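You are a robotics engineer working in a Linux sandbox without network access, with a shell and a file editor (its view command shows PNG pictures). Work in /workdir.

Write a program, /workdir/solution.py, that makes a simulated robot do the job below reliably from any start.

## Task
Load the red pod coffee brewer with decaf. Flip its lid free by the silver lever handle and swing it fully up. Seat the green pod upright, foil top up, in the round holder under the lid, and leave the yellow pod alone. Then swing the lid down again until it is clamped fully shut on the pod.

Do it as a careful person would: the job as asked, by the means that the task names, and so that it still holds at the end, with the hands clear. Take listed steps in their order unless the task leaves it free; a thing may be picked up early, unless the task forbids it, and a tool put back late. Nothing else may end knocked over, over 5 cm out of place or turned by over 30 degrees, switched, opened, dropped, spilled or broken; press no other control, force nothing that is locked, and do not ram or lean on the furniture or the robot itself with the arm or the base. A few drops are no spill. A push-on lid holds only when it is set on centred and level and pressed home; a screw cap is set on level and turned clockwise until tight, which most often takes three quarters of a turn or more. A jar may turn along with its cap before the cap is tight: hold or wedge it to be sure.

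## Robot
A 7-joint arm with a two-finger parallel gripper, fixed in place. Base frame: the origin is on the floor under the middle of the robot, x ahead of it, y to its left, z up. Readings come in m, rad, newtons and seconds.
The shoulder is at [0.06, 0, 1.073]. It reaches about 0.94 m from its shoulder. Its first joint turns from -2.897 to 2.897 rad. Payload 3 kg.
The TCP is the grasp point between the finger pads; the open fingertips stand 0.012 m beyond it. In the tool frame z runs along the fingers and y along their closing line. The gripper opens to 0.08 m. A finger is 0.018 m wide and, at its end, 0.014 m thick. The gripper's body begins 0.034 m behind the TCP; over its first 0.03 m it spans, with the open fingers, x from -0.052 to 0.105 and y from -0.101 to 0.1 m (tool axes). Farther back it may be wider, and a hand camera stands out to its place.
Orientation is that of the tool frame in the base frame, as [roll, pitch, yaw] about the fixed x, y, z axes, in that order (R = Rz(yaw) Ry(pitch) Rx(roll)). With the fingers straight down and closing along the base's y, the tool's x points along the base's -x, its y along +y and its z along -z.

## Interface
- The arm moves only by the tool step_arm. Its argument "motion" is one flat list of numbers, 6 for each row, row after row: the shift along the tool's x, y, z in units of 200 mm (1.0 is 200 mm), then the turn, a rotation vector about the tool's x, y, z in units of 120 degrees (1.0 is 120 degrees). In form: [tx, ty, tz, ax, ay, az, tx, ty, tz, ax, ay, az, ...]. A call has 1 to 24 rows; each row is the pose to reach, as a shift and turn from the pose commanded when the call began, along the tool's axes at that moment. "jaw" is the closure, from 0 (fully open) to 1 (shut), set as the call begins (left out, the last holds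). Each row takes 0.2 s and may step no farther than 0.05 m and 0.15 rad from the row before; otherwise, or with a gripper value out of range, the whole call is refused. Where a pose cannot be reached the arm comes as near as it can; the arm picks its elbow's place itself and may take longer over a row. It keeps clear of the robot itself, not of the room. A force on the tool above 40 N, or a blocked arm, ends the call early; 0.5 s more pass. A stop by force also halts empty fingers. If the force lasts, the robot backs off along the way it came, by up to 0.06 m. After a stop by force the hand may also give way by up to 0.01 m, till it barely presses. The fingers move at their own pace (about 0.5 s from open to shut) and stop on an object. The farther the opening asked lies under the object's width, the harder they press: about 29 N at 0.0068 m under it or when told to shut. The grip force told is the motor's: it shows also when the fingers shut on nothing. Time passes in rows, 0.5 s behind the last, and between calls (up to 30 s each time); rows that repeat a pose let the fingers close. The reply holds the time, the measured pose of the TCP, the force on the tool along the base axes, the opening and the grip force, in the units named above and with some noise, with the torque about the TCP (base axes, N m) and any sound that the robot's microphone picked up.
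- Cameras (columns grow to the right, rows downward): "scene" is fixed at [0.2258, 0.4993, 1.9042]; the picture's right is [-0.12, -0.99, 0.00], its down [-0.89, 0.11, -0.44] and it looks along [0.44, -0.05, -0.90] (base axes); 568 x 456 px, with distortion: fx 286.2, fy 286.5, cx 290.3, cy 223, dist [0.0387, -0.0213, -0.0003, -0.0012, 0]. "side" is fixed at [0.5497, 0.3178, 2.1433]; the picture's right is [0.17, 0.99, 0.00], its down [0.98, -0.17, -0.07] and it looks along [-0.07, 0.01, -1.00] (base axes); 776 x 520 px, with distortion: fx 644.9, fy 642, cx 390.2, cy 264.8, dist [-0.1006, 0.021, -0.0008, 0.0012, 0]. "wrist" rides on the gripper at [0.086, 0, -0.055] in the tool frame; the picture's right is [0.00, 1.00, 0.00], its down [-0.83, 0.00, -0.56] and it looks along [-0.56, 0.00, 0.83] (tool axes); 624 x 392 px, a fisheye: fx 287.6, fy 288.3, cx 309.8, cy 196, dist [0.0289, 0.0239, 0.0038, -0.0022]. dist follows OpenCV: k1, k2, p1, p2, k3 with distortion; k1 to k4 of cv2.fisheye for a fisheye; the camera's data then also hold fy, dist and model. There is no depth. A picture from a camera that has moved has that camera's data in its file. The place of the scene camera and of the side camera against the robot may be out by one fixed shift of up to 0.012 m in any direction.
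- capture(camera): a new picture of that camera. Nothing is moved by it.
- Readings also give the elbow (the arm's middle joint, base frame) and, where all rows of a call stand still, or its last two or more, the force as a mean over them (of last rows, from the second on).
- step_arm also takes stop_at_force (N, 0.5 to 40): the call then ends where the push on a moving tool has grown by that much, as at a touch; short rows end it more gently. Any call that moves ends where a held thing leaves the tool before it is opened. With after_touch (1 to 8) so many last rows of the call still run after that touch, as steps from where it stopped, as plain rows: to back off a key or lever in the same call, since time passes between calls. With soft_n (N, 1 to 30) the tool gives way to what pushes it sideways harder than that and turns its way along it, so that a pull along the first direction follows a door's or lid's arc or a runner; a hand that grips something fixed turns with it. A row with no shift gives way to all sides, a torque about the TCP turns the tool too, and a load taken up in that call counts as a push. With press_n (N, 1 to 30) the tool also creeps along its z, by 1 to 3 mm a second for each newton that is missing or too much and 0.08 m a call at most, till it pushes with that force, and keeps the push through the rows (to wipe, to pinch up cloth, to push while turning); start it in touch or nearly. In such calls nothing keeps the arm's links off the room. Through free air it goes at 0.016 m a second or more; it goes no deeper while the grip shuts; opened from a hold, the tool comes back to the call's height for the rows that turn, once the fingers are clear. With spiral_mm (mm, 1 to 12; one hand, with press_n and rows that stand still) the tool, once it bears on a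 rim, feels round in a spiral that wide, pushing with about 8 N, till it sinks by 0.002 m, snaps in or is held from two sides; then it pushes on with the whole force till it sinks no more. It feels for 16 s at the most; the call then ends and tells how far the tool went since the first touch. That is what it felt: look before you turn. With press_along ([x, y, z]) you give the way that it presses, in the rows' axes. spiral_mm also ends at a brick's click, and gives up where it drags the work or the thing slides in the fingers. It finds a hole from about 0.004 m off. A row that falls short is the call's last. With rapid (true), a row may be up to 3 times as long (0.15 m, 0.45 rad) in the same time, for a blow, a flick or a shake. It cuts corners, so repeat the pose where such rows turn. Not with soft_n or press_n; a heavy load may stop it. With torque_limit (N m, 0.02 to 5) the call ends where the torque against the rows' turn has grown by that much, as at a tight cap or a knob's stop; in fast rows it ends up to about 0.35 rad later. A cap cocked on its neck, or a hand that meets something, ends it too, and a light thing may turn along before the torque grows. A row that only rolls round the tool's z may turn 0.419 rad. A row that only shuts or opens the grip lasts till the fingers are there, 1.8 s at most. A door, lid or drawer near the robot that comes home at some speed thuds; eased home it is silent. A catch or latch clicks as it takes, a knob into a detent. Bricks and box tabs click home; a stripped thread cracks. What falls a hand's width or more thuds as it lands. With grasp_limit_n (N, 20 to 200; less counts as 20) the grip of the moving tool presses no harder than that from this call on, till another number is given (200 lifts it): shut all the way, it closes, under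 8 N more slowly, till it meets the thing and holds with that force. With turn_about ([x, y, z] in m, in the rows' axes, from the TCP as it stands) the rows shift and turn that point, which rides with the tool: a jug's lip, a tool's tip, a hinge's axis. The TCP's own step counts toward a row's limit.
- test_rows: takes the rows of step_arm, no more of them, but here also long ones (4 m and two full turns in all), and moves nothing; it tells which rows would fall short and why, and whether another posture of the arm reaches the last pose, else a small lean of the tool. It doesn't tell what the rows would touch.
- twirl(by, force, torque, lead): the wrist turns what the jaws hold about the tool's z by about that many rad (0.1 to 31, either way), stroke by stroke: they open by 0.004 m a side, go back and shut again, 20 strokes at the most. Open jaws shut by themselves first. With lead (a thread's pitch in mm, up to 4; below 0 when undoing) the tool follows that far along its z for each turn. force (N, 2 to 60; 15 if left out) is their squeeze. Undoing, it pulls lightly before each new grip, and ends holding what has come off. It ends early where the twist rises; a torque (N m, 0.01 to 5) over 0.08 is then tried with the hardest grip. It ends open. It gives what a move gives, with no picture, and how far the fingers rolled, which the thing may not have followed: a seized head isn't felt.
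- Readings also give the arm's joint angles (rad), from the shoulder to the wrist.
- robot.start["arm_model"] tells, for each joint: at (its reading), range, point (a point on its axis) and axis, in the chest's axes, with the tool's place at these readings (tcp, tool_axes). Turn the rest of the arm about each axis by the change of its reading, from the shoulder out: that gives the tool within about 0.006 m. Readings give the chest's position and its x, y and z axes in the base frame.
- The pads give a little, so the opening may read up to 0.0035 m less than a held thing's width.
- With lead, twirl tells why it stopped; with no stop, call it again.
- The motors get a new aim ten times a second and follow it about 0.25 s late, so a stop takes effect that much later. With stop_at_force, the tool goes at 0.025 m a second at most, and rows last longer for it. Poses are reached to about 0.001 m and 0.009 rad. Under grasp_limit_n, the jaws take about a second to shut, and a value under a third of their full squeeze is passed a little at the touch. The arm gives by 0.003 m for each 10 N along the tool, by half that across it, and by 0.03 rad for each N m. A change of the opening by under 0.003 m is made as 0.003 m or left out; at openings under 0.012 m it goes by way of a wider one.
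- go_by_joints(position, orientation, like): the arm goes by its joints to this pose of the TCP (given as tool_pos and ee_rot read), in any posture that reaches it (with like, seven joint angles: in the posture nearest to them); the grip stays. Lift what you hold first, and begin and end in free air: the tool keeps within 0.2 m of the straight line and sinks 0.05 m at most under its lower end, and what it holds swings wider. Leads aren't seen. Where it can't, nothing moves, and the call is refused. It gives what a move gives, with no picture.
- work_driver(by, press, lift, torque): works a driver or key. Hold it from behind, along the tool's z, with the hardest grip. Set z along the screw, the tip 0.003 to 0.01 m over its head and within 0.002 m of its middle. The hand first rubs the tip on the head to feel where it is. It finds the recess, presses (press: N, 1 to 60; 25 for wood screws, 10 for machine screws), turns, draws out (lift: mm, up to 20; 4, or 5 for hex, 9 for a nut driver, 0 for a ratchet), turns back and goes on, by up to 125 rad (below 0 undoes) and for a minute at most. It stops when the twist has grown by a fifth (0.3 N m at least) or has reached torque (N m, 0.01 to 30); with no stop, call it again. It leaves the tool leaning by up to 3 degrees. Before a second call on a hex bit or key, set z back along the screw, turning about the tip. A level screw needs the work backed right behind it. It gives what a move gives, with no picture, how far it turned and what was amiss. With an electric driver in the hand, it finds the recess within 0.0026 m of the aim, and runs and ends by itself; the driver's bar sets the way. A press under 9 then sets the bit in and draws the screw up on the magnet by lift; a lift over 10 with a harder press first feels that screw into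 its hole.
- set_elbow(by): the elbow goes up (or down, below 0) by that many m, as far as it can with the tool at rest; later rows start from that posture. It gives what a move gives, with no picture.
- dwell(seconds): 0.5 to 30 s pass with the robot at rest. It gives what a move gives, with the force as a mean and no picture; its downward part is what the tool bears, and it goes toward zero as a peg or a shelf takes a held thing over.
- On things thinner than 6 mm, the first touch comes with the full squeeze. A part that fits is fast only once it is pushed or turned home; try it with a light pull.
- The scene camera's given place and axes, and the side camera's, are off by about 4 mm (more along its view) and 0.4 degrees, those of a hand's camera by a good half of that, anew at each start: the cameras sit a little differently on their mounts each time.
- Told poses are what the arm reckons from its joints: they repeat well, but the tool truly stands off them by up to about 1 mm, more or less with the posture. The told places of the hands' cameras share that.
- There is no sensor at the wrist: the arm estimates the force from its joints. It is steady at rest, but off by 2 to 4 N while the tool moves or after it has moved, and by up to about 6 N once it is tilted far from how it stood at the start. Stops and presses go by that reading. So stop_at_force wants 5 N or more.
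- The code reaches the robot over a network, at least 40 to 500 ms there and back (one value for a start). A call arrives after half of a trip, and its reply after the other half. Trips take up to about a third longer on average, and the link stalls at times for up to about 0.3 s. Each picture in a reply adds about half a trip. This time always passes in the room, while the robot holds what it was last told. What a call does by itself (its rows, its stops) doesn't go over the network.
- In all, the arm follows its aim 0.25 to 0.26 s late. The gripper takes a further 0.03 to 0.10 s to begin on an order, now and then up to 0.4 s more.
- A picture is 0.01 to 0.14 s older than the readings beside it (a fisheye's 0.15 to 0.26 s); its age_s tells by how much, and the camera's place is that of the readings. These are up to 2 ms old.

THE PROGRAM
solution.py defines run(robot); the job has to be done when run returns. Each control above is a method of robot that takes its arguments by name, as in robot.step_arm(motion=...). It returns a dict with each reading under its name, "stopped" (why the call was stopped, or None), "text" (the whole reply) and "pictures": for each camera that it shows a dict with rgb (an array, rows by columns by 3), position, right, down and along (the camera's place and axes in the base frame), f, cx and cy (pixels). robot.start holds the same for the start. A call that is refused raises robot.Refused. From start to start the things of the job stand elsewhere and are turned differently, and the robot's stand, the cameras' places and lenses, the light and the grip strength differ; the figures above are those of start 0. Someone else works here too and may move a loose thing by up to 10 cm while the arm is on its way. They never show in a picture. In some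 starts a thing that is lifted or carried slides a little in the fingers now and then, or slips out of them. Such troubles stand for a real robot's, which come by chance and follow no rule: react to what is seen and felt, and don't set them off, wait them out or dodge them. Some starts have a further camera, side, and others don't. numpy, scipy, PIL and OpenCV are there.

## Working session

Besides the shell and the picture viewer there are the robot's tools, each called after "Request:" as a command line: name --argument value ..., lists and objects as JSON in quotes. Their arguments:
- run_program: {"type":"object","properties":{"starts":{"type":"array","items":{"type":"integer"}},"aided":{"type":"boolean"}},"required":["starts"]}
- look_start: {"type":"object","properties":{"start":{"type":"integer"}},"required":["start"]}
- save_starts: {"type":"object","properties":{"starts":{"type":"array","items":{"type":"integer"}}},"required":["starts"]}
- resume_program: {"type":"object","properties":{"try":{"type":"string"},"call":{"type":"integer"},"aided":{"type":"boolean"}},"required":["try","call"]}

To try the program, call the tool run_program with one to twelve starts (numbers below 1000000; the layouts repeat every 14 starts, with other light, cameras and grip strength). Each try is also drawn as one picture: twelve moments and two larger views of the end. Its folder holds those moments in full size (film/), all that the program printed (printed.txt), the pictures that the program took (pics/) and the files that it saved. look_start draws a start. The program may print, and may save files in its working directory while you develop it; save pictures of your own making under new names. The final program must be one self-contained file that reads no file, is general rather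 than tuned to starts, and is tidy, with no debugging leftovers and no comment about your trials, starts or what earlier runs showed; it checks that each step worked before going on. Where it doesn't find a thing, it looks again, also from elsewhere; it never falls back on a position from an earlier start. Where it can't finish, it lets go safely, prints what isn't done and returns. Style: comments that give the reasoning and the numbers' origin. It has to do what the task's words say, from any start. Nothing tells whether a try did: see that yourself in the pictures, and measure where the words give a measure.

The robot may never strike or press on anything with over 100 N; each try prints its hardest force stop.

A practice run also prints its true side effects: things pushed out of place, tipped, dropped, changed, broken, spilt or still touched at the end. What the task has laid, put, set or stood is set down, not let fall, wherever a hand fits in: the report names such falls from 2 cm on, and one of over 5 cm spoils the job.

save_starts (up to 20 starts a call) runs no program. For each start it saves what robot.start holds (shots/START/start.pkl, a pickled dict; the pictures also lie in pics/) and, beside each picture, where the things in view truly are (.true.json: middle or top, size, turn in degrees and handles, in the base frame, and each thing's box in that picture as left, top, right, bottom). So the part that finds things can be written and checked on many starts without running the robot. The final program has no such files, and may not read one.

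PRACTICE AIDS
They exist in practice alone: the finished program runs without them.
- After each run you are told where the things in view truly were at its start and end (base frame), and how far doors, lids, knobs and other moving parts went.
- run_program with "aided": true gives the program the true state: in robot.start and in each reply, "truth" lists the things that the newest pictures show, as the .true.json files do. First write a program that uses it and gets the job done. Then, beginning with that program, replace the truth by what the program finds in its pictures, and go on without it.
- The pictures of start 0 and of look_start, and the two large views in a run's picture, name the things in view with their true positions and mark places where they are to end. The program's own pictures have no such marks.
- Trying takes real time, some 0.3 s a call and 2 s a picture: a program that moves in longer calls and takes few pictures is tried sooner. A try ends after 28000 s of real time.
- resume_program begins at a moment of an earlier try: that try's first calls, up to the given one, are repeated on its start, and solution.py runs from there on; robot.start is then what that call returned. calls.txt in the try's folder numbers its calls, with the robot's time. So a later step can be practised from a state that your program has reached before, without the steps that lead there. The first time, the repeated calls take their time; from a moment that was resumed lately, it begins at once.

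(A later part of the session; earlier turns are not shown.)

```bash
cd /workdir && sed -n 420,900p dev/main.py; cat dev/tail.py
```

```text
    @property
    def shoulder(self):
        return self.local(self.joints[0][0])[0]

    @property
    def width(self):
        return self.reply['gripper_width']

    def send(self, motion, **options):
        self.reply = self.robot.step_arm(motion=np.ravel(motion).tolist(), **options)
        self.heard_click |= any('heard' in line and 'click' in line
                                for line in self.reply['text'].splitlines())

    def move(self, way, step=0.035, opening=None, **options):
        """Go along the way; True if its end was reached. Two rows of rest follow, so that the arm
        has settled for a picture, and the measured pose is the one that the next rows count from."""
        if opening is not None:
            options['jaw'] = 1 - opening / 0.08
        rows = rows_along(self.pose, way, step)
        while rows:
            (position, axes), motion = self.pose, []
            for p, a in rows[:22]:
                twist = Rot.from_matrix(axes.T @ a).as_rotvec(degrees=True)
                motion.append(np.r_[(p - position) @ axes / 0.2, twist / 120])
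            self.send(motion + motion[-1:] * 2, **options)
            if self.reply['stopped'] or np.linalg.norm(self.pose[0] - p) > 0.01:
                return False
            rows = rows[22:]
        return True

    def travel(self, way, **options):
        """A move through free air, which nothing should stop."""
        if not self.move(way, **options):
            raise Trouble('the arm did not get through: %s' % (self.reply['stopped'] or 'out of reach'))

    def grip(self, opening):
        self.send(np.zeros((4, 6)), jaw=1 - opening / 0.08, grasp_limit_n=GRIP_N)

    def swing(self, position, heading, tilt):
        """The way to a pose that turns the hand the way round that its last joint allows."""
        start, axes = self.pose
        now = np.r_[start, wrist_heading(np.degrees(np.arctan2(-axes[1, 0], -axes[0, 0]))),
                    np.degrees(np.arcsin(-axes[2, 0]))]
        goal = np.r_[position, wrist_heading(heading), tilt]
        n = 1 + int(abs(goal[3] - now[3]) / 45)
        return [pose(*values) for values in np.linspace(now, goal, n + 1)[1:]]

    def chain(self, angles):
        """The tool's pose, the joints' places and the Jacobian at these joint angles."""
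        rotation, shift = self.local(np.zeros(3))[::-1]
        points, axes = [], []
        for (point, axis), change in zip(self.joints, angles - self.rest):
            points.append(rotation @ point + shift)
            axes.append(rotation @ axis)
            rotation = rotation @ cv2.Rodrigues(axis * change)[0]
            shift = points[-1] - rotation @ point
        position, points = rotation @ self.tool[0] + shift, np.array(points)
        jacobian = np.c_[np.cross(axes, position - points), axes].T
        return position, rotation @ self.tool[1], points, jacobian

    def rehearse(self, rows):
        """Follow the rows with the least joint motion, as the robot does. Returns the least room
        to a joint's limit (rad), and between the elbow or wrist and the window (m)."""
        angles, to_limit, to_window = np.array(self.reply['joint angles']), np.inf, np.inf
        for p, a in rows:
            for _ in range(3):
                position, axes, points, jacobian = self.chain(angles)
                error = np.r_[p - position, Rot.from_matrix(a @ axes.T).as_rotvec()]
                angles = angles + jacobian.T @ np.linalg.solve(
                    jacobian @ jacobian.T + 1e-4 * np.eye(6), error)
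            if np.linalg.norm(error) > 0.005:
                return -1, -1
            to_limit = min(to_limit, *(angles - self.limits[:, 0]), *(self.limits[:, 1] - angles))
            to_window = min(to_window, points[3:, 1].min() - WINDOW - 0.1)  # links are that thick
        return to_limit, to_window


Route = namedtuple('Route', 'down goal up heading tilt')


# ---------------------------------------------------------------------------------- the job

class Job:
    def __init__(self, robot):
        self.robot, self.arm = robot, Arm(robot)
        self.mount = np.zeros(6)  # the wrist camera's mounting error
        self.holder = np.zeros(3)  # where the holder is seen, against where it should be
        self.yellow = None
        self.holding = None

    def picture(self, camera='wrist'):
        return View(self.robot.capture(camera=camera)['pictures'][camera])

    def look(self):
        return self.picture().within(self.arm.place, self.mount)

    # ------------------------------------------------------------------ the brewer

    def find_brewer(self):
        arm = self.arm
        views = [View(picture) for picture in self.robot.start['pictures'].values()]
        place, here = spot_brewer(views), arm.pose[0]
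        for heading in (0, 50, 100, -50, -100):
            if place is not None:
                break
            arm.travel(arm.swing(here, heading, 10))
            views = [self.picture('scene'), self.picture()]
            place = spot_brewer(views)
        if place is None:
            raise Trouble('no red brewer in sight')

        # Its turn is still unsure, so look from the robot's side of it, where there is room
        # whatever that turn is. The hand gets there before it turns, as it may start by a wall.
        middle = place[:3] + turn('Z', place[3]) @ MIDDLE
        away = (middle - arm.shoulder)[:2]
        here = np.r_[middle[:2] - 0.33 * unit(away), place[2] + 0.48]
        arm.travel([(here, arm.pose[1])])
        arm.travel(arm.swing(here, np.degrees(np.arctan2(away[1], away[0])), 15))
        views.append(self.picture())
        place = spot_brewer(views)
        if place is None or brewer_overlap(views[-1:], place) < 0.6:
            raise Trouble('the red thing does not look like the brewer')
        arm.place = place
        if not (self.measure_brewer(views[-1:]) or self.measure_brewer([])):
            raise Trouble('the brewer could not be measured')

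    def measure_brewer(self, earlier):
        """Fit the buttons and the shut lid's edges; this also finds the camera's mounting error."""
        arm, views = self.arm, []
        for viewpoint in BREWER_VIEWS:
            arm.travel([viewpoint])
            views.append(self.picture())
        arm.place = fit_silhouette(earlier + views, arm.place, (0.008, 0.004, 0.002, 0.001))[1]

        def model(x):
            seen = [view.within(x[:4], x[4:]) for view in views]
            return ([(view, button, 'not red') for view in seen for button in BUTTONS]
                    + [(view, LID, 'red') for view in seen])

        # The hand's camera is said to be off by about 2 mm and 0.2 degrees.
        spread = np.array([0.02] * 3 + [5] + [0.002] * 3 + [0.0035] * 3)
        x, shares = fit_outlines(model, np.r_[arm.place, np.zeros(6)], spread, (12, 8, 5, 3))
        if np.median(shares[:-len(views)]) < 0.35 or shares[-len(views):].mean() < 0.1:
            arm.travel([LID_VIEW])
            return False
        arm.place, self.mount = x[:4], x[4:]
        return True

    # ------------------------------------------------------------------ the lid

    def lid_angle(self):
        """Measure the lid. The brewer stands loose and may have slid a little, so its place is
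        fitted anew: by the buttons while they show, else by the lid's own edges."""
        arm = self.arm
        arm.travel([LID_VIEW])
        view = self.picture()
        seen = view.within(arm.place, self.mount)
        rough = max(range(0, LID_OPEN + 4, 2),
                    key=lambda angle: seen.red_overlap(BODY + [with_lid(LID, angle)]))

        def model(x):
            seen = view.within(arm.place + (x[1], x[2], 0, x[3]), self.mount)
            return [(seen, with_lid(LID, x[0]), 'red')] + [
                (seen, button, 'not red') for button in BUTTONS if rough < 20]

        x, shares = fit_outlines(model, [rough, 0, 0, 0], np.array([10, 0.001, 0.001, 0.3]),
                                 (12, 6, 3))
        if shares[0] < 0.12:
            raise Trouble('the lid is not where it should be')
        return x[0]

    def swing_lid(self, start, near, beyond, force):
        """Take the handle at the angle start, swing it to near, then feel on towards beyond until
        it resists with this force. Lets go, and returns the angle reached, or None."""
        arm, reached = self.arm, None

        def arc(first, last, pace):
            count = 2 + int(abs(last - first) / pace)
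            return [at_handle(angle) for angle in np.linspace(first, last, count)[1:]]

        def angle_held():
            return min(np.arange(-5, LID_OPEN + 8, 0.25),
                       key=lambda angle: np.linalg.norm(at_handle(angle)[0] - arm.pose[0]))

        arm.travel([at_handle(start, 0.05)], opening=FOR_HANDLE)
        self.holding = 'handle'
        if arm.move([at_handle(start)], step=0.01, stop_at_force=10):
            arm.grip(0)
            # A free lid needs about 5 N; the guard keeps a blocked one from being forced.
            if abs(arm.width - BAR_WIDTH) < 0.004:
                if arm.move(arc(start, near, 3), stop_at_force=20):
                    arm.move(arc(near, beyond, 1), stop_at_force=force)
                if abs(arm.width - BAR_WIDTH) < 0.004:
                    reached = angle_held()
        self.let_go_of_handle()
        return reached

    def let_go_of_handle(self):
        self.arm.grip(FOR_HANDLE)
        position, axes = self.arm.pose
        self.holding = None
        self.arm.travel([(position - 0.05 * axes[:, 2], axes)], step=0.02)

    def open_lid(self, angle):
        for _ in range(3):
            reached = self.swing_lid(angle, max(angle, LID_OPEN - 4), LID_OPEN + 3, 7)
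            angle = self.lid_angle()
            # It may settle back by 2 or 3 degrees once it is let go.
            if reached is not None and reached > LID_OPEN - 2 and angle > LID_OPEN - 6:
                print('The lid is up, at %.1f degrees.' % angle)
                return
            if angle < 3:
                self.measure_brewer([])
        raise Trouble('the lid did not go fully up')

    def shut_lid(self):
        angle = self.lid_angle()
        for force in (12, 18, 24):
            self.arm.heard_click = False
            reached = self.swing_lid(angle, min(angle, 5), -2.5, force)
            angle = self.lid_angle()
            # Without the click it counts as shut only if a harder push moves it no farther.
            if reached is not None and angle < 1.5 and (self.arm.heard_click or force > 12):
                print('The lid is shut, at %.1f degrees.' % angle)
                return
        raise Trouble('the lid did not clamp shut')

    # ------------------------------------------------------------------ the pod

    def clearance(self, rows):
        """The least distance between the hand and anything but the green pod along these rows."""
        points = np.concatenate([HAND @ axes.T + position for position, axes in rows])
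        shoulder = self.arm.shoulder
        boxes = KEEP_OUT + [(shoulder - (0.09, 0.09, 9), shoulder + 0.09)]  # the robot's own foot
        gaps = [np.maximum(low - points, points - high).max(1).min() for low, high in boxes]
        if self.yellow is not None:
            offsets = points - self.yellow.top
            gaps.append(np.maximum(np.hypot(*offsets.T[:2]) - POD_RADIUS, offsets[:, 2]).min())
        return min(gaps)

    def plan(self, options):
        """The best route among options (position, heading, tilt, drawback). A route turns the hand
        at cruising height, comes down in front of the brewer and goes on level to over its goal."""
        best, best_score = None, -np.inf
        for position, heading, tilt, drawback in options:
            axes, hover = attitude(heading, tilt), position + HOVER * UP
            low = np.r_[min(hover[0], FRONT), hover[1:]]
            high = np.r_[low[:2], max(low[2], CRUISE)]
            down = self.arm.swing(high, heading, tilt) + [(low, axes), (hover, axes)]
            rows = rows_along(self.arm.pose, down + [(position, axes)])
            room = self.clearance(rows)
            # Room counts up to 2 cm, a joint's up to 0.25 rad, the elbow's up to 10 cm.
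            score = min(room / 0.02, 1) - abs(wrist_heading(heading)) / 360 - drawback
            if room < 0.001 or score + 1 < best_score:
                continue
            to_limit, to_window = self.arm.rehearse(rows)
            score += min(to_limit / 0.25, 1) / 2 + min(to_window / 0.1, 1) / 2
            if to_limit > 0 and to_window > 0 and score > best_score:
                up = [(hover, axes), (low, axes), (high, axes)]
                best, best_score = Route(down, (position, axes), up, heading, tilt), score
        if best is None:
            raise Trouble('there is no room for the hand at the pod')
        return best

    def see_pods(self):
        view = self.look()
        self.yellow = find_pod(view, 'yellow') or self.yellow
        return find_pod(view, 'green')

    def search(self):
        for viewpoint in COUNTER_VIEWS + [HOLDER_VIEW] + COUNTER_VIEWS[:1]:
            self.arm.travel(self.arm.swing(*viewpoint), opening=FOR_POD)
            pod = self.see_pods()
            if pod is not None:
                return pod
        raise Trouble('the green pod is nowhere in sight')

    def measure_holder(self):
        for back in (0, 0.02):
            position, heading, tilt = HOLDER_VIEW
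            self.arm.travel(self.arm.swing(np.subtract(position, (back, 0, 0)), heading, tilt),
                            opening=FOR_POD)
            view = self.look()
            x, shares = fit_outlines(lambda x: [(view, HOLDER_RIM + np.r_[x, 0], 'not red')],
                                     [0, 0], np.array([0.003, 0.003]), (8, 4, 3))
            if shares[0] > 0.25:
                self.holder = np.r_[x, 0]
                return
        raise Trouble('the holder is not to be seen')

    def holds_pod(self):
        """Held across its flange, the pod reads 1 mm under its width."""
        if abs(self.arm.width - (2 * POD_RADIUS - 0.002)) > 0.005:
            self.holding = None
        return self.holding == 'pod'

    def carry(self, way, **options):
        """Move with the pod. False if it is lost; the hand has then gone on along the way."""
        for goal in way:
            if not self.arm.move([goal], step=0.025, **options):
                self.arm.grip(0)
                if self.holds_pod():
                    raise Trouble('the arm was stopped: %s' % self.arm.reply['stopped'])
                self.arm.travel([goal], opening=FOR_POD)
        return self.holds_pod()

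    def grasp(self, route, position):
        """From over the pod: down, grip, and up to cruising height. True if it came along."""
        arm = self.arm
        if arm.move([(position, route.goal[1])], step=0.01, stop_at_force=7):
            arm.grip(0)
            self.holding = 'pod'
            if self.holds_pod():
                return self.carry(route.up)
            arm.grip(FOR_POD)
        arm.travel(route.up, step=0.025)
        return False

    def pick_up(self, pod):
        """Take a standing pod, after a last look from just over it: someone may have moved it."""
        route = self.plan((pod.top - GRIP_DEPTH * UP, heading, POD_TILT, 0)
                          for heading in sorted(range(-120, 211, 15), key=abs))
        self.arm.travel(route.down, opening=FOR_POD)
        now = self.see_pods()
        if pod.agrees(now) and self.clearance([route.goal]) > 0:
            return self.grasp(route, now.top - GRIP_DEPTH * UP)
        print('The pod is no longer where it was seen.')
        self.arm.travel(route.up)
        return False

    def stand_up(self, pod):
        """Turn a fallen pod about the line between the pads and stand it on the worktop. It rights
        itself from any lean under 36 degrees, where its middle is over the edge of its foot."""
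        route = self.plan((pod.top + (0.06 + rise) * UP, pod.facing + 180 + aside, 0, rise)
                          for aside in (0, -30, 30, -60, 60) for rise in (0, 0.1, 0.22))
        self.arm.travel(route.down, opening=FOR_POD)
        seen, pod = pod, self.see_pods()
        self.arm.travel(route.up)
        if not seen.agrees(pod):
            return

        def tilt_upright(heading, tilt):
            return tilt + pod.lean * np.cos(np.radians(heading - pod.facing))

        def lean_left(heading, tilt):
            ideal = tilt_upright(heading, tilt)
            return abs(ideal - np.clip(ideal, *TILT_RANGE))

        position = pod.top - 0.003 * pod.axis + 0.003 * UP
        route = self.plan((position, heading, tilt, lean_left(heading, tilt) / 20)
                          for heading in (pod.facing, pod.facing + 180)
                          for tilt in range(-40, 31, 5))
        self.arm.travel(route.down)
        if self.grasp(route, position):
            self.put_down(np.clip(tilt_upright(route.heading, route.tilt), *TILT_RANGE))

    def put_down(self, tilt):
        """Set the held pod on a free spot of the worktop in front of the brewer."""
        spots = [np.array([x, y, POD_HEIGHT - GRIP_DEPTH]) for x in (-0.17, -0.22) for y in (0.1, 0.2)]
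        route = self.plan((spot, heading, tilt, 0) for spot in spots
                          if self.yellow is None or np.linalg.norm(spot - self.yellow.top) > 0.1
                          for heading in (0, -45, 45, -90, 90, 135, 180))
        if self.carry(route.down):
            position, axes = route.goal
            self.arm.move([(position - 0.012 * UP, axes)], step=0.005, stop_at_force=6)
        self.arm.grip(FOR_POD)
        self.holding = None
        self.arm.travel(route.up, step=0.025)

    def pod_in_hand(self):
        """How the pod hangs, seen against the red deck: its foot's middle from the TCP, and its
        pitch. It may have slid; where the picture shows no clear change, it hangs as gripped."""
        view, top = self.look(), self.arm.pose[0] + GRIP_DEPTH * UP
        x, shares = fit_outlines(lambda x: [(view, CUP @ turn('Y', x[3]).T + top + x[:3], 'pale')],
                                 np.zeros(4), np.array([0.005, 0.002, 0.005, 8]), (30, 12, 6, 3))
        foot = (GRIP_DEPTH - POD_HEIGHT) * UP
        seen = GRIP_DEPTH * UP + x[:3] - POD_HEIGHT * turn('Y', x[3])[:, 2]
        if shares[0] < 0.3 or np.linalg.norm(seen - foot) < 0.003:
            return foot, 0
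        print('The pod has slid by %.0f mm in the fingers.' % (1000 * np.linalg.norm(seen - foot)))
        return seen, x[3]

    def seat(self):
        """Carry the held pod to the holder and set it on the holder's floor. Returns what is then
        seen of it, or None."""
        arm, floor = self.arm, self.holder + HOLDER_FLOOR * UP
        over = floor + 0.09 * UP  # a pod that has slid by 2 cm still passes over the rim
        way = arm.swing((FRONT, 0.05, over[2]), 0, POD_TILT) + [pose(*over, 0, POD_TILT)]
        if not self.carry(way):
            return None
        for force in (5, 7, 9):  # the force reading wanders, so a touch may be false
            foot, pitch = self.pod_in_hand()
            righted = turn('Y', -np.clip(pitch, -15, 4))  # more would bring the palm to the lid
            goal, axes = floor - righted @ foot, righted @ attitude(0, POD_TILT)
            if not self.carry([(goal + 0.03 * UP, axes)]):
                break
            arm.move([(goal - 0.008 * UP, axes)], step=0.004, stop_at_force=force)
            if not self.holds_pod() or arm.pose[0][2] < goal[2] + 0.006:
                break
            if not self.carry(way[-1:]):
                break
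        else:
            arm.travel([pose(FRONT, 0.05, over[2], 0, POD_TILT)])
            self.put_down(POD_TILT)
            return None
        arm.grip(OFF_POD)
        self.holding = None
        arm.travel([(np.r_[arm.pose[0][:2], over[2]], arm.pose[1])], step=0.015)
        arm.travel(arm.swing(*HOLDER_VIEW), opening=FOR_POD)
        return self.see_pods()

    def seated(self, pod):
        """The cup has 7 mm of play in the holder; on its rim it would stand 2 cm higher."""
        offset = pod.top - self.holder - (HOLDER_FLOOR + POD_HEIGHT) * UP
        return np.hypot(*offset[:2]) < 0.006 and abs(offset[2]) < 0.005 and pod.lean < 8

    def load_pod(self):
        self.measure_holder()
        pod = None
        for _ in range(12):
            pod = pod or self.search()
            if self.seated(pod):
                print('The pod is seated, %.1f mm from the middle.'
                      % (1000 * np.hypot(*(pod.top - self.holder)[:2])))
                return
            if not pod.upright:
                print('The pod leans by %.0f degrees.' % pod.lean)
                pod = self.stand_up(pod)
            else:
                pod = self.seat() if self.pick_up(pod) else None
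        raise Trouble('the pod could not be seated')

    def let_go(self):
        """Leave things safe: the handle released, a held pod set down."""
        if self.holding == 'handle':
            self.let_go_of_handle()
        elif self.holding == 'pod':
            position, axes = self.arm.pose
            lifted = position + 0.03 * UP
            clear = np.r_[min(lifted[0], FRONT), lifted[1:]]
            self.arm.travel([(lifted, axes), (clear, axes), (np.r_[clear[:2], CRUISE], axes)])
            self.put_down(POD_TILT)


def run(robot):
    job = Job(robot)
    steps = [('finding the brewer', job.find_brewer), ('raising the lid', lambda: job.open_lid(0)),
             ('seating the green pod', job.load_pod), ('shutting the lid', job.shut_lid)]
    for done, (_, step) in enumerate(steps):
        try:
            step()
        except (Trouble, robot.Refused) as why:
            print('Not done: %s (%s).' % (', '.join(name for name, _ in steps[done:]), why))
            try:
                job.let_go()
            except (Trouble, robot.Refused) as why:
                print('The hand could not get clear (%s).' % why)
            return
    print('The brewer is loaded with the decaf pod and shut.')


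# ---- development logging
import inspect, re
np.set_printoptions(precision=4,suppress=True,linewidth=250)
def _log(*a):
    with open('log.txt','a') as f: print(*a,file=f)
_send=Arm.send
def send(self,motion,**kw):
    mp=lambda r:(np.array(r['tool_pos']),Rot.from_euler('xyz',r['ee_rot']).as_matrix())
    c=getattr(self,'cmd',None) or mp(self.reply); row=np.array(motion)[-1]
    c=(c[0]+c[1]@row[:3]*0.2,c[1]@Rot.from_rotvec(row[3:]*120,degrees=True).as_matrix())
    _send(self,motion,**kw); n=mp(self.reply); self.cmd=n if self.reply['stopped'] else c
    _log('      E',(1000*(n[0]-c[0])@turn('Z',self.place[3])).round(1),(1000*Rot.from_matrix(n[1]@c[1].T).as_rotvec()@turn('Z',self.place[3])).round(1))
    r=self.reply; p,R=self.pose; B=turn('Z',self.place[3])
    who=[f.function for f in inspect.stack()[1:6] if f.function not in ('move','travel','run','<lambda>')][:2]
    _log('/'.join(who),'t=%.1f'%r['t'],'p',p,'F',(np.array(r['force'])@B).round(1),'w',r['gripper_width'],'q',np.round(r['joint angles'],2),'elb',self.local(np.array(r['elbow']))[0].round(2),(r['stopped'] or '')[:70],re.findall(r'heard.*',r['text']))
Arm.send=send
_fit=fit_outlines
def fit_outlines(model,guess,spread,reaches):
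    x,s=_fit(model,guess,spread,reaches); _log('   FIT',inspect.stack()[1].function,model(x)[0][2],np.array(guess,float),'->',x,s.round(2)); return x,s
_plan=Job.plan
def plan(self,options):
    r=_plan(self,options); _log('   PLAN',r.goal[0],r.heading,r.tilt,'room',round(self.clearance([r.goal]),4)); return r
Job.plan=plan
_pic=Job.picture
_reads=[]
def picture(self,camera='wrist'):
    import pickle,inspect
    _reads.append((inspect.stack()[1].function+'/'+inspect.stack()[2].function,camera,{k:self.arm.reply[k] for k in ('tool_pos','ee_rot','gripper_width')},self.arm.place.copy(),self.mount.copy())); pickle.dump(_reads,open('reads.pkl','wb'))
    return _pic(self,camera)
Job.picture=picture
```

```bash
cd /workdir/runs/010_start21 && ls; cat printed.txt; sed 's/  */ /g; s/ q \[[^]]*\]//' log.txt | cut -c1-190 | awk '/^ ?E /{e=$0; next}{print $0 " " e; e=""}' | sed 's/elb \[[^]]*\]//'
```

```text
calls.txt
film
film.png
log.txt
pics
printed.txt
reads.pkl
solution.py
The lid is up, at 96.5 degrees.
The pod is seated, 2.4 mm from the middle.
The lid is shut, at 0.2 degrees.
The brewer is loaded with the decaf pod and shut.
find_brewer/<module> t=2.4 p [0.4078 0.1046 1.3799] F [ 0.3 -0.1 0.4] w 0.0801  []  E [ 0.1 0.4 -0.1] [-0. 0. 2.2]
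find_brewer/<module> t=4.3 p [0.4074 0.1035 1.3801] F [-1.3 0. -0.6] w 0.0801  []  E [-0.3 -0.3 -0. ] [ 1.7 6.5 -0.3]
measure_brewer/find_brewer t=7.7 p [-0.0597 0.0001 0.4515] F [-0.3 1.1 -0.3] w 0.0801  []  E [-0.2 0.3 -0.1] [0.3 4. 1.9]
measure_brewer/find_brewer t=11.3 p [-0.0705 0.0192 0.4399] F [ 0.4 -0.8 0.3] w 0.0801  []  E [-0.8 -0.6 -0.1] [ 0.2 -1.8 -1.1]
measure_brewer/find_brewer t=17.2 p [-0.0694 -0.0197 0.4401] F [ 0.5 -0.4 -1. ] w 0.0801  []  E [-0.2 -0.3 -0. ] [ 0.2 -1.9 2.6]
measure_brewer/find_brewer t=19.8 p [-0.1207 0.0004 0.4103] F [-0.5 -0.4 1.5] w 0.0801  []  E [-0.8 -0.1 0.2] [ 0.2 -2.1 4.4]
 FIT measure_brewer not red [ 0.7003 0.1693 0.897 45.0031 0. 0. 0. 0. 0. 0. ] -> [ 0.701 0.1701 0.8985 45.041 0.0007 0.0002 0.0006 -0.0006 0.0015 0.0003] [0.53 0.73 0.91 0.78 0.89 0.92 0.66  
swing_lid/open_lid t=22.4 p [-0.1187 0.0004 0.3353] F [-0.1 -0.8 -0.1] w 0.0241  []  E [-0. 0.3 0.1] [ 2.2 -0.3 2.5]
swing_lid/open_lid t=25.5 p [-0.0853 -0.0009 0.3018] F [-0.9 -0.2 0.5] w 0.0241  []  E [ 0.1 -0.4 0.5] [4.2 1.5 0.6]
grip/swing_lid t=27.6 p [-0.0849 -0.0006 0.3025] F [ 3. -1.8 2.9] w 0.0115  []  E [ 0.5 -0.1 1.2] [2.2 1.5 0.6]
swing_lid/open_lid t=36.0 p [-0.0212 -0.0003 0.458 ] F [-2.2 -2.8 0. ] w 0.0115  []  E [-1.7 -0.8 0.3] [ 0.2 2.9 -3.4]
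swing_lid/open_lid t=40.3 p [ 0.0488 -0.0004 0.486 ] F [-1.7 -4.8 0.3] w 0.0115  []  E [-1.9 -1.4 0.4] [-2.8 3.9 -2.3]
swing_lid/open_lid t=42.3 p [ 0.0603 -0.0003 0.4874] F [-3.5 -3.1 -0.3] w 0.0115  stopped in row 7: the force on the tool changed by as much as was aske []  E [-10.2 -1.8 0.5] [-0.8 8.8 -5.2]
grip/let_go_of_handle t=44.1 p [0.0603 0.0011 0.4883] F [-1.8 -2.5 3.3] w 0.0234  []  E [0. 1.4 0.9] [-4. -1. 0.]
let_go_of_handle/swing_lid t=45.9 p [0.0199 0.0015 0.5148] F [-0.4 -1.7 1. ] w 0.0238  []  E [ 0.6 1.7 -1.3] [ 5. -3. 9.]
lid_angle/open_lid t=48.1 p [-0.1204 0. 0.5002] F [ 2.1 -0.1 0.2] w 0.0238  []  E [ 0.3 0.6 -1.5] [-2. -6.5 8.1]
 FIT lid_angle red [94. 0. 0. 0.] -> [96.5083 0.0007 -0.0007 -0.1424] [0.28] 
measure_holder/load_pod t=52.7 p [-0.0452 0.0006 0.4249] F [ 0.4 0.3 -1.6] w 0.0675  []  E [ 0.6 1.6 -1.2] [ 3.4 -2.7 9. ]
 FIT measure_holder not red [0. 0.] -> [-0.0004 0.0001] [0.61] 
search/load_pod t=55.7 p [-0.2195 0.1501 0.3591] F [ 2. -0.6 -1.5] w 0.0675  []  E [-0. 0.3 -2.1] [-0.2 -6.2 5.1]
 FIT find_pod yellow [-0.2362 0.2937 0.0415 0. 0. 0. ] -> [-0.2359 0.2946 0.0415 0.0026 -0.0006 -0.0002] [1.] 
 FIT find_pod green [-0.1996 0.1382 0.0415 0. 0. 0. ] -> [-0.1991 0.1382 0.0415 0. 0.0007 0.1412] [1.] 
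 PLAN [-0.1991 0.1382 0.0355] 15 22 room 0.021 
pick_up/load_pod t=60.3 p [-0.1996 0.1387 0.1003] F [ 0.6 0.7 -0.2] w 0.0675  []  E [ 1.1 0.9 -2.2] [-0.1 -4.2 6. ]
 FIT find_pod yellow [-0.2356 0.2935 0.0415 0. 0. 0. ] -> [-0.2353 0.2943 0.0418 0.0085 -0.0034 0.003 ] [1.] 
 FIT find_pod green [-0.2018 0.1378 0.0415 0. 0. 0. ] -> [-0.1987 0.1387 0.0416 -0.0013 -0.0043 -0.0347] [1.] 
grasp/pick_up t=64.5 p [-0.1983 0.1387 0.0359] F [1.7 0.3 0.3] w 0.0675  []  E [ 1.8 0.9 -1.9] [-0.1 -2.1 6.9]
grip/grasp t=66.9 p [-0.1982 0.1385 0.0362] F [1.6 1.1 3.1] w 0.0462  []  E [ 2. 0.8 -1.6] [-3.9 -3.1 5.4]
carry/grasp t=68.7 p [-0.1995 0.1383 0.0996] F [ 2.5 0.2 -1.3] w 0.0364  stopped in row 5: the held thing left the tool; the commanded pose is []  E [ 1.3 1.2 -2.5] [ 2.6 -3.5 3.5]
grip/carry t=70.2 p [-0.1996 0.1382 0.0996] F [ 2.5 0.4 -1.2] w 0.0007  []  E [-0.1 -0.1 0. ] [0. 0. 0.]
carry/grasp t=71.6 p [-0.1987 0.1382 0.101 ] F [ 1. 0.1 -1. ] w 0.0675  []  E [ 0.4 -0.1 0.5] [-1.4 3.7 -1.5]
carry/grasp t=73.0 p [-0.1995 0.1387 0.1002] F [ 0.9 0.4 -0.7] w 0.0675  []  E [-0. 0.5 0.2] [-2.8 7.5 -2.9]
carry/grasp t=76.4 p [-0.2007 0.137 0.36 ] F [-0.6 -0.4 -1.8] w 0.0675  []  E [ 0.3 -0. 0.1] [ 2.8 -0.4 3.1]
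search/load_pod t=78.6 p [-0.2203 0.1501 0.3601] F [ 1.7 0.4 -1.3] w 0.0675  []  E [-0. -0. 0.2] [-2.7 0.1 5.6]
 FIT find_pod yellow [-0.236 0.2939 0.0415 0. 0. 0. ] -> [-0.2357 0.2946 0.0415 0.0024 -0.001 0.0009] [1.] 
 FIT find_pod green [-0.2051 0.1416 0.0415 0. 0. 0. ] -> [-0.2048 0.1416 0.0415 0. 0.0007 -0.1387] [1.] 
 PLAN [-0.2048 0.1416 0.0355] 15 22 room 0.021 
pick_up/load_pod t=83.2 p [-0.2046 0.1418 0.1008] F [-0.6 -0.4 -0.6] w 0.0675  []  E [ 0.1 -0.4 0.5] [-2.2 0.2 1.5]
 FIT find_pod yellow [-0.236 0.2932 0.0415 0. 0. 0. ] -> [-0.2355 0.294 0.0417 0.0081 -0.0025 0.0017] [1.] 
 FIT find_pod green [-0.2079 0.1414 0.0415 0. 0. 0. ] -> [-0.2048 0.1422 0.0415 -0.0023 -0.0028 0.0086] [1.] 
grasp/pick_up t=87.5 p [-0.2053 0.1423 0.0354] F [1.1 0.7 0.6] w 0.0675  []  E [-0.3 -0.4 0.4] [-1.7 0.3 -2.6]
grip/grasp t=90.1 p [-0.2052 0.1423 0.035 ] F [1.4 0.3 0.2] w 0.0458  []  E [-0.3 -0.5 -0. ] [-1.7 0.3 -2.6]
carry/grasp t=91.8 p [-0.2049 0.1421 0.1009] F [-0.5 -0.8 -0.4] w 0.0458  []  E [-0.4 0.1 0.4] [-2.2 0.2 1.8]
carry/grasp t=93.2 p [-0.2043 0.1418 0.1004] F [-1.2 -0.6 -0.8] w 0.0458  []  E [0.1 0.2 0.2] [-1.8 0.2 -2.4]
carry/grasp t=96.6 p [-0.2049 0.1411 0.3597] F [ 0.9 -0.2 -2.1] w 0.0458  []  E [ 0. 0.2 -0.1] [-1.3 0.4 0.5]
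carry/seat t=98.6 p [-0.1697 0.0498 0.3708] F [ 0.5 0.2 -1.3] w 0.0458  []  E [0.4 0.1 0.3] [ 0.2 0.3 -1.4]
carry/seat t=101.3 p [-0.0001 0.0004 0.3704] F [-0.3 1.7 0.2] w 0.0458  []  E [0.7 0.2 0.1] [ 1.7 0.3 -3.3]
 FIT pod_in_hand pale [0. 0. 0. 0.] -> [ 0.0036 0.0007 -0.0003 5.0513] [0.81] 
carry/seat t=103.1 p [-0.0004 0.0004 0.3462] F [ 1.6 -1.1 -0.3] w 0.0458  []  E [0.7 0.5 0.2] [ 3.2 0.3 -5.2]
seat/load_pod t=105.9 p [-0.0006 -0.0002 0.3172] F [ 0.9 -0.6 0.5] w 0.0458  stopped in row 10: the force on the tool changed by as much as was ask []  E [0.5 0.3 9.4] [2.8 0.3 1.1]
grip/seat t=107.7 p [-0.0005 -0.0001 0.3172] F [ 0.8 -0.5 -0.1] w 0.0619  []  E [0.1 0.1 0. ] [0. 0. 0.]
seat/load_pod t=109.6 p [-0.0005 0.0001 0.3701] F [ 0.2 0.8 -0.7] w 0.0619  []  E [ 0.1 0.4 -0.4] [0. 0. 0.]
seat/load_pod t=111.4 p [-0.0456 0. 0.4251] F [ 1.1 -0.3 0.3] w 0.0679  []  E [-0.5 0.4 -0.4] [-3.5 -0.2 -1.5]
 FIT find_pod green [-0.0011 0.0024 0.322 0. 0. 0. ] -> [-0.0001 0.0024 0.3225 -0.004 -0.0073 -0.0004] [1.] 
lid_angle/shut_lid t=115.6 p [-0.1192 -0.0003 0.5006] F [0.1 0.3 1.4] w 0.0679  []  E [0.3 0.4 0.2] [-5.5 1.3 1.6]
 FIT lid_angle red [94. 0. 0. 0.] -> [96.195 0.0009 -0.001 -0.1793] [0.33] 
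swing_lid/shut_lid t=118.2 p [0.0234 0.0001 0.5153] F [-0. -0.7 0.7] w 0.0241  []  E [-0.5 0.8 0.8] [-2.5 -0.2 0.7]
swing_lid/shut_lid t=121.3 p [ 0.0624 -0.0005 0.4885] F [-4. -1.3 4.8] w 0.0238  []  E [-1.6 0.3 2.2] [-0.5 -1.7 -0.2]
grip/swing_lid t=123.5 p [ 0.0639 -0.0004 0.4853] F [-2.4 -0.1 0.2] w 0.0115  []  E [-0.1 0.4 -1. ] [0.5 2.3 1.8]
swing_lid/shut_lid t=131.9 p [-0.0757 -0.0001 0.3882] F [-0.1 -2.9 -0.4] w 0.0115  []  E [-0.3 0.1 -0.1] [-1.5 -8. -3.1]
swing_lid/shut_lid t=136.1 p [-0.0871 -0. 0.3153] F [ 1.8 -0.1 1.4] w 0.0115  []  E [ 0.3 0. -0.2] [-4.5 -4. -4. ]
swing_lid/shut_lid t=138.6 p [-0.0858 -0.0001 0.3034] F [-0.1 1.1 1.8] w 0.0115  stopped in row 9: the force on the tool changed by as much as was aske ['heard: click']  E [-1.3 -0.2 8.6] [-5.5 -8.8 -2.9]
grip/let_go_of_handle t=140.4 p [-0.0858 -0.0001 0.3034] F [-0.4 0.8 0.8] w 0.0234  []  E [0. 0. 0.] [0. 0. 0.]
let_go_of_handle/swing_lid t=142.2 p [-0.1211 -0.0001 0.3386] F [-1.1 0.5 0.3] w 0.0234  []  E [ 0. 0. -0.1] [0. 0. 0.]
lid_angle/shut_lid t=144.4 p [-0.1197 -0.0003 0.4999] F [ 0.1 -0.8 -1.2] w 0.0234  []  E [ 0.3 -0.3 -0.3] [-2. 2.5 -2.9]
 FIT lid_angle red [0. 0. 0. 0.] -> [ 0.2087 0.0005 0.0004 -0.0339] [0.23 0.89 0.86] 
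```

```bash
cd /workdir/runs/010_start22 && cat printed.txt; sed 's/  */ /g; s/ q \[[^]]*\]//' log.txt | cut -c1-190 | awk '/^ ?E /{e=$0; next}{print $0 " " e; e=""}' | sed 's/elb \[[^]]*\]//'; cd ..; for s in 14 16 19 21 22 24; do echo $s; cat 010_start$s/printed.txt; done; grep -l "left the tool" */calls.txt */log.txt 2>/dev/null
```

```text
The lid is up, at 96.6 degrees.
The pod is no longer where it was seen.
The pod is seated, 1.7 mm from the middle.
The lid is shut, at 0.4 degrees.
The brewer is loaded with the decaf pod and shut.
find_brewer/<module> t=3.2 p [0.3734 0.2443 1.3695] F [-0.3 0. -0.9] w 0.08  []  E [-0.1 -0.6 -0.5] [-0. 2. -0.]
find_brewer/<module> t=5.4 p [0.3738 0.2451 1.3699] F [-0.1 1.4 0.1] w 0.08  []  E [ 0.2 -0.5 -0.6] [-2.6 -0.3 -1.7]
measure_brewer/find_brewer t=8.4 p [-0.0604 0.0001 0.4502] F [ 0.3 -0.3 -0.8] w 0.08  []  E [-0.8 -0.8 -0.7] [-0.4 0.3 -5. ]
measure_brewer/find_brewer t=11.6 p [-0.0699 0.0202 0.4398] F [ 0.1 1.1 -0.7] w 0.08  []  E [-0.6 -0.6 -0.9] [0.9 1.4 1.7]
measure_brewer/find_brewer t=17.1 p [-0.0699 -0.0206 0.4399] F [-0.6 0.2 -0.7] w 0.08  []  E [-0.4 -1.1 -1. ] [2.9 1.3 1.7]
measure_brewer/find_brewer t=19.3 p [-0.1197 0.0003 0.4108] F [-0.9 2. 0. ] w 0.08  []  E [-0.2 -0.8 -0.1] [ 2.9 1.1 -0.3]
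 FIT measure_brewer not red [ 0.5944 0.4169 0.899 44.7096 0. 0. 0. 0. 0. 0. ] -> [ 0.5949 0.4175 0.8986 45.0285 -0.0002 -0.0015 -0.0003 -0.0014 0.0006 -0. ] [0.66 0.7 0.77 0.78 0.86 0.94 0.6 
swing_lid/open_lid t=21.3 p [-0.12 -0.0002 0.3352] F [-0.4 0.2 -0.3] w 0.0237  []  E [-0.8 -0.9 -0.2] [2.8 1. 3. ]
swing_lid/open_lid t=24.2 p [-0.0855 -0.0004 0.3011] F [ 0.1 0.3 -0.9] w 0.0237  []  E [-0.9 -1. -0.5] [-2.2 0.8 0.3]
grip/swing_lid t=26.4 p [-0.0843 -0.0002 0.3025] F [4.5 0.6 1.9] w 0.0117  []  E [ 0.3 -0.8 0.9] [-2.2 -1.2 0.3]
swing_lid/open_lid t=34.7 p [-0.0199 -0.0002 0.458 ] F [-1.5 -1.3 0. ] w 0.0117  []  E [-1. -0.6 0.2] [-0.2 7.3 1.6]
swing_lid/open_lid t=38.7 p [ 0.0488 -0.0002 0.4856] F [-0.4 0.9 0.7] w 0.0118  []  E [-1.1 -0.7 -0.3] [-0.2 7.3 2.9]
swing_lid/open_lid t=40.7 p [ 0.0614 -0.0001 0.4871] F [ 0. 1.4 -1.2] w 0.0118  stopped in row 7: the force on the tool changed by as much as was aske []  E [-8.3 -0.8 -0.6] [0.8 9.1 2.2]
grip/let_go_of_handle t=42.4 p [ 0.0612 -0.0001 0.4885] F [1.1 1.7 1.5] w 0.0236  []  E [-0.1 0. 1.4] [ 1. -0. -2.]
let_go_of_handle/swing_lid t=44.0 p [ 0.0204 -0.0004 0.5146] F [ 0.3 0.8 -1. ] w 0.0238  []  E [ 0.1 -0.3 -1. ] [ 3. -5. -1.]
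lid_angle/open_lid t=46.0 p [-0.12 0.0005 0.4998] F [ 0.1 0.4 -0.9] w 0.0238  []  E [ 0.2 0.4 -1.9] [-4. -3.5 -6.7]
 FIT lid_angle red [94. 0. 0. 0.] -> [96.5817 0.0007 -0.0009 -0.1496] [0.3] 
measure_holder/load_pod t=50.2 p [-0.045 0.0009 0.4257] F [-1. 1.3 -1.4] w 0.0676  []  E [ 0.4 0.4 -0.9] [-0.5 -6.7 -6.1]
 FIT measure_holder not red [0. 0.] -> [-0.0004 0.0002] [0.77] 
search/load_pod t=52.8 p [-0.2211 0.1493 0.3602] F [ 0.8 -0. -0.5] w 0.0676  []  E [ 0.7 0.7 -2. ] [ 1.1 -7.2 0.3]
 FIT find_pod yellow [-0.236 0.2927 0.0415 0. 0. 0. ] -> [-0.2358 0.2935 0.0415 0.0011 -0.0002 0.0004] [1.] 
 FIT find_pod green [-0.1924 0.2156 0.0415 0. 0. 0. ] -> [-0.1919 0.2159 0.0415 -0.0004 0.0005 -0.1535] [1.] 
 PLAN [-0.1919 0.2159 0.0355] 90 22 room 0.021 
pick_up/load_pod t=58.7 p [-0.1921 0.2149 0.0999] F [-0.4 0.5 -0.7] w 0.0676  []  E [ 2.4 -0.1 -2.3] [-0.9 -2. -4.7]
pick_up/load_pod t=59.9 p [-0.1917 0.2164 0.1009] F [ 0.7 -0.3 -0.9] w 0.0676  []  E [ 2.6 0.4 -1.9] [-0.9 -5.4 -1.1]
 FIT find_pod green [-0.1049 0.1771 0.0415 0. 0. 0. ] -> [-0.1027 0.1796 0.0415 0.0006 -0.0067 0.0252] [1.] 
pick_up/load_pod t=63.1 p [-0.1914 0.2156 0.3599] F [-0.8 -0.3 -1.7] w 0.0676  []  E [ 1.8 0.2 -2. ] [-0.8 -2. -0.9]
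search/load_pod t=67.0 p [-0.2205 0.1507 0.3603] F [ 0.2 -0.6 -1.2] w 0.0676  []  E [ 1.3 1. -1.6] [-2.4 -2.6 -2.9]
 FIT find_pod yellow [-0.2364 0.2923 0.0415 0. 0. 0. ] -> [-0.2362 0.2932 0.0415 0.0011 -0.0005 0.0007] [1.] 
 FIT find_pod green [-0.1026 0.1783 0.0415 0. 0. 0. ] -> [-0.1019 0.1785 0.0415 -0.0004 0.0007 0.1919] [1.] 
 PLAN [-0.1019 0.1785 0.0355] 0 22 room 0.021 
pick_up/load_pod t=71.4 p [-0.1014 0.1783 0.1004] F [-0.2 0.6 0.4] w 0.0676  []  E [ 2.6 -0.2 -1.5] [-3. -7.6 -3.4]
 FIT find_pod green [-0.1048 0.1798 0.0415 0. 0. 0. ] -> [-0.1016 0.1799 0.0415 -0.0037 -0.006 -0.0099] [1.] 
grasp/pick_up t=75.2 p [-0.1016 0.1799 0.0354] F [-0.4 -0.2 0.1] w 0.0676  []  E [ 3. -0.3 -1.6] [-4.4 -5.6 -4.3]
grip/grasp t=77.6 p [-0.1016 0.1799 0.0358] F [-0.6 0.4 -0.1] w 0.046  []  E [ 3. -0.3 -1.2] [-4.4 -5.6 -4.3]
carry/grasp t=79.2 p [-0.1026 0.178 0.0997] F [-0.6 1.2 -1.3] w 0.046  []  E [ 2. -0.4 -1.9] [-5.9 -3.7 -5.2]
carry/grasp t=80.9 p [-0.1692 0.1786 0.101 ] F [ 1. 1.4 -1.5] w 0.046  []  E [ 2.9 0.1 -1.7] [ 0.2 -3.7 -0. ]
carry/grasp t=84.1 p [-0.1706 0.1784 0.3599] F [ 0.5 0.8 -0.4] w 0.046  []  E [ 1.3 -0. -1.7] [-3.1 -7.7 -1.7]
carry/seat t=86.3 p [-0.1701 0.0501 0.3705] F [-0.3 0. -1.1] w 0.046  []  E [ 0.9 0.1 -1.3] [-4.6 -2.7 -2.6]
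carry/seat t=88.9 p [-0.0003 0.0008 0.3707] F [-0.1 0.3 -1.8] w 0.046  []  E [ 0.9 0.3 -0.4] [-3.1 -4.8 -2.3]
 FIT pod_in_hand pale [0. 0. 0. 0.] -> [ 0.0025 -0.0003 -0.0002 5.3598] [0.78] 
carry/seat t=90.3 p [-0.0006 0.0004 0.3455] F [ 0.8 0.1 -1.4] w 0.046  []  E [ 0.9 0.4 -0.9] [-1.7 -6.8 -2. ]
seat/load_pod t=92.9 p [-0.0001 -0.0004 0.3171] F [-1.5 0.4 -1.1] w 0.046  stopped in row 10: the force on the tool changed by as much as was ask []  E [ 1.5 -0.2 8.2] [-0.2 -8.8 0.3]
grip/seat t=94.5 p [-0.0001 -0.0004 0.3171] F [-1. 0.1 -0.9] w 0.0621  []  E [0. 0. 0.] [0. 0. 0.]
seat/load_pod t=96.3 p [-0.0003 -0.0005 0.3706] F [ 0.2 0.6 -1. ] w 0.0621  []  E [-0.3 -0.1 0.1] [ 0. -0. -2.]
seat/load_pod t=98.0 p [-0.0448 0.0005 0.425 ] F [-0.5 0.9 -1.1] w 0.0681  []  E [-0. 0.4 0.1] [ 1.5 3.8 -1.9]
 FIT find_pod green [-0.0008 -0.0014 0.322 0. 0. 0. ] -> [ 0.0003 -0.0013 0.3224 -0.0016 -0.0086 -0.0026] [1.] 
lid_angle/shut_lid t=101.8 p [-0.1203 0.0002 0.5002] F [-0.1 0.5 0.4] w 0.0681  []  E [-0. 0.7 0.6] [ 1.5 0.3 -6.6]
 FIT lid_angle red [94. 0. 0. 0.] -> [96.08 0.0007 -0.0007 -0.1303] [0.33] 
swing_lid/shut_lid t=104.0 p [0.0243 0.0004 0.514 ] F [-0.1 1.1 -1.1] w 0.024  []  E [0.4 0. 0.1] [-1.5 5.6 -2.3]
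swing_lid/shut_lid t=106.9 p [0.0629 0.0002 0.4877] F [-0.2 0.8 2.2] w 0.0237  []  E [-0. 0.1 0.6] [-1.5 1.9 1. ]
grip/swing_lid t=109.7 p [0.0644 0.0002 0.4852] F [ 1.2 2.1 -6.3] w 0.0115  []  E [ 1.4 0.1 -1.9] [-1.5 5.9 1. ]
swing_lid/shut_lid t=118.1 p [-0.0783 -0.0002 0.3918] F [-1.6 0.3 0.2] w 0.0115  []  E [-1.7 -0.3 3.2] [-3.5 -4.5 -0.7]
swing_lid/shut_lid t=122.2 p [-0.0876 0.0003 0.3151] F [-2.1 0.4 -0.2] w 0.0118  []  E [-1.8 -0.2 3. ] [-0.5 4.5 0.7]
swing_lid/shut_lid t=124.9 p [-0.0858 0.0002 0.3009] F [ 1. -0.6 -0.4] w 0.0117  stopped in row 10: the force on the tool changed by as much as was ask ['heard: click']  E [-3.6 -0.1 9.3] [-3.5 -5.3 -4. ]
grip/let_go_of_handle t=126.5 p [-0.0863 0.0002 0.3004] F [-3.5 -0.6 -0.7] w 0.0232  []  E [-0.6 0. -0.5] [0. 0. 0.]
let_go_of_handle/swing_lid t=128.9 p [-0.1199 0.0004 0.3333] F [ 0.5 0.2 -0.9] w 0.0237  []  E [ 1.4 -0. -2.8] [0. 0. 0.]
lid_angle/shut_lid t=130.9 p [-0.1193 0.0004 0.5003] F [ 0.7 0.1 -1. ] w 0.0237  []  E [ 2.1 0.3 -2.5] [-2. 3.5 1.3]
 FIT lid_angle red [0. 0. 0. 0.] -> [ 0.4407 -0.0009 -0.0015 -0.0807] [0.23 0.95 1. ] 
14
The lid is up, at 96.4 degrees.
The pod is seated, 0.7 mm from the middle.
The lid is shut, at 0.2 degrees.
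The brewer is loaded with the decaf pod and shut.
16
The lid is up, at 96.0 degrees.
The pod is seated, 0.8 mm from the middle.
The lid is shut, at 0.8 degrees.
The brewer is loaded with the decaf pod and shut.
19
The lid is up, at 94.7 degrees.
The pod is seated, 0.5 mm from the middle.
The lid is shut, at 0.7 degrees.
The brewer is loaded with the decaf pod and shut.
21
The lid is up, at 96.5 degrees.
The pod is seated, 2.4 mm from the middle.
The lid is shut, at 0.2 degrees.
The brewer is loaded with the decaf pod and shut.
22
The lid is up, at 96.6 degrees.
The pod is no longer where it was seen.
The pod is seated, 1.7 mm from the middle.
The lid is shut, at 0.4 degrees.
The brewer is loaded with the decaf pod and shut.
24
The lid is up, at 94.0 degrees.
The pod is seated, 0.8 mm from the middle.
The lid is shut, at 0.9 degrees.
The brewer is loaded with the decaf pod and shut.
010_start21/log.txt
```

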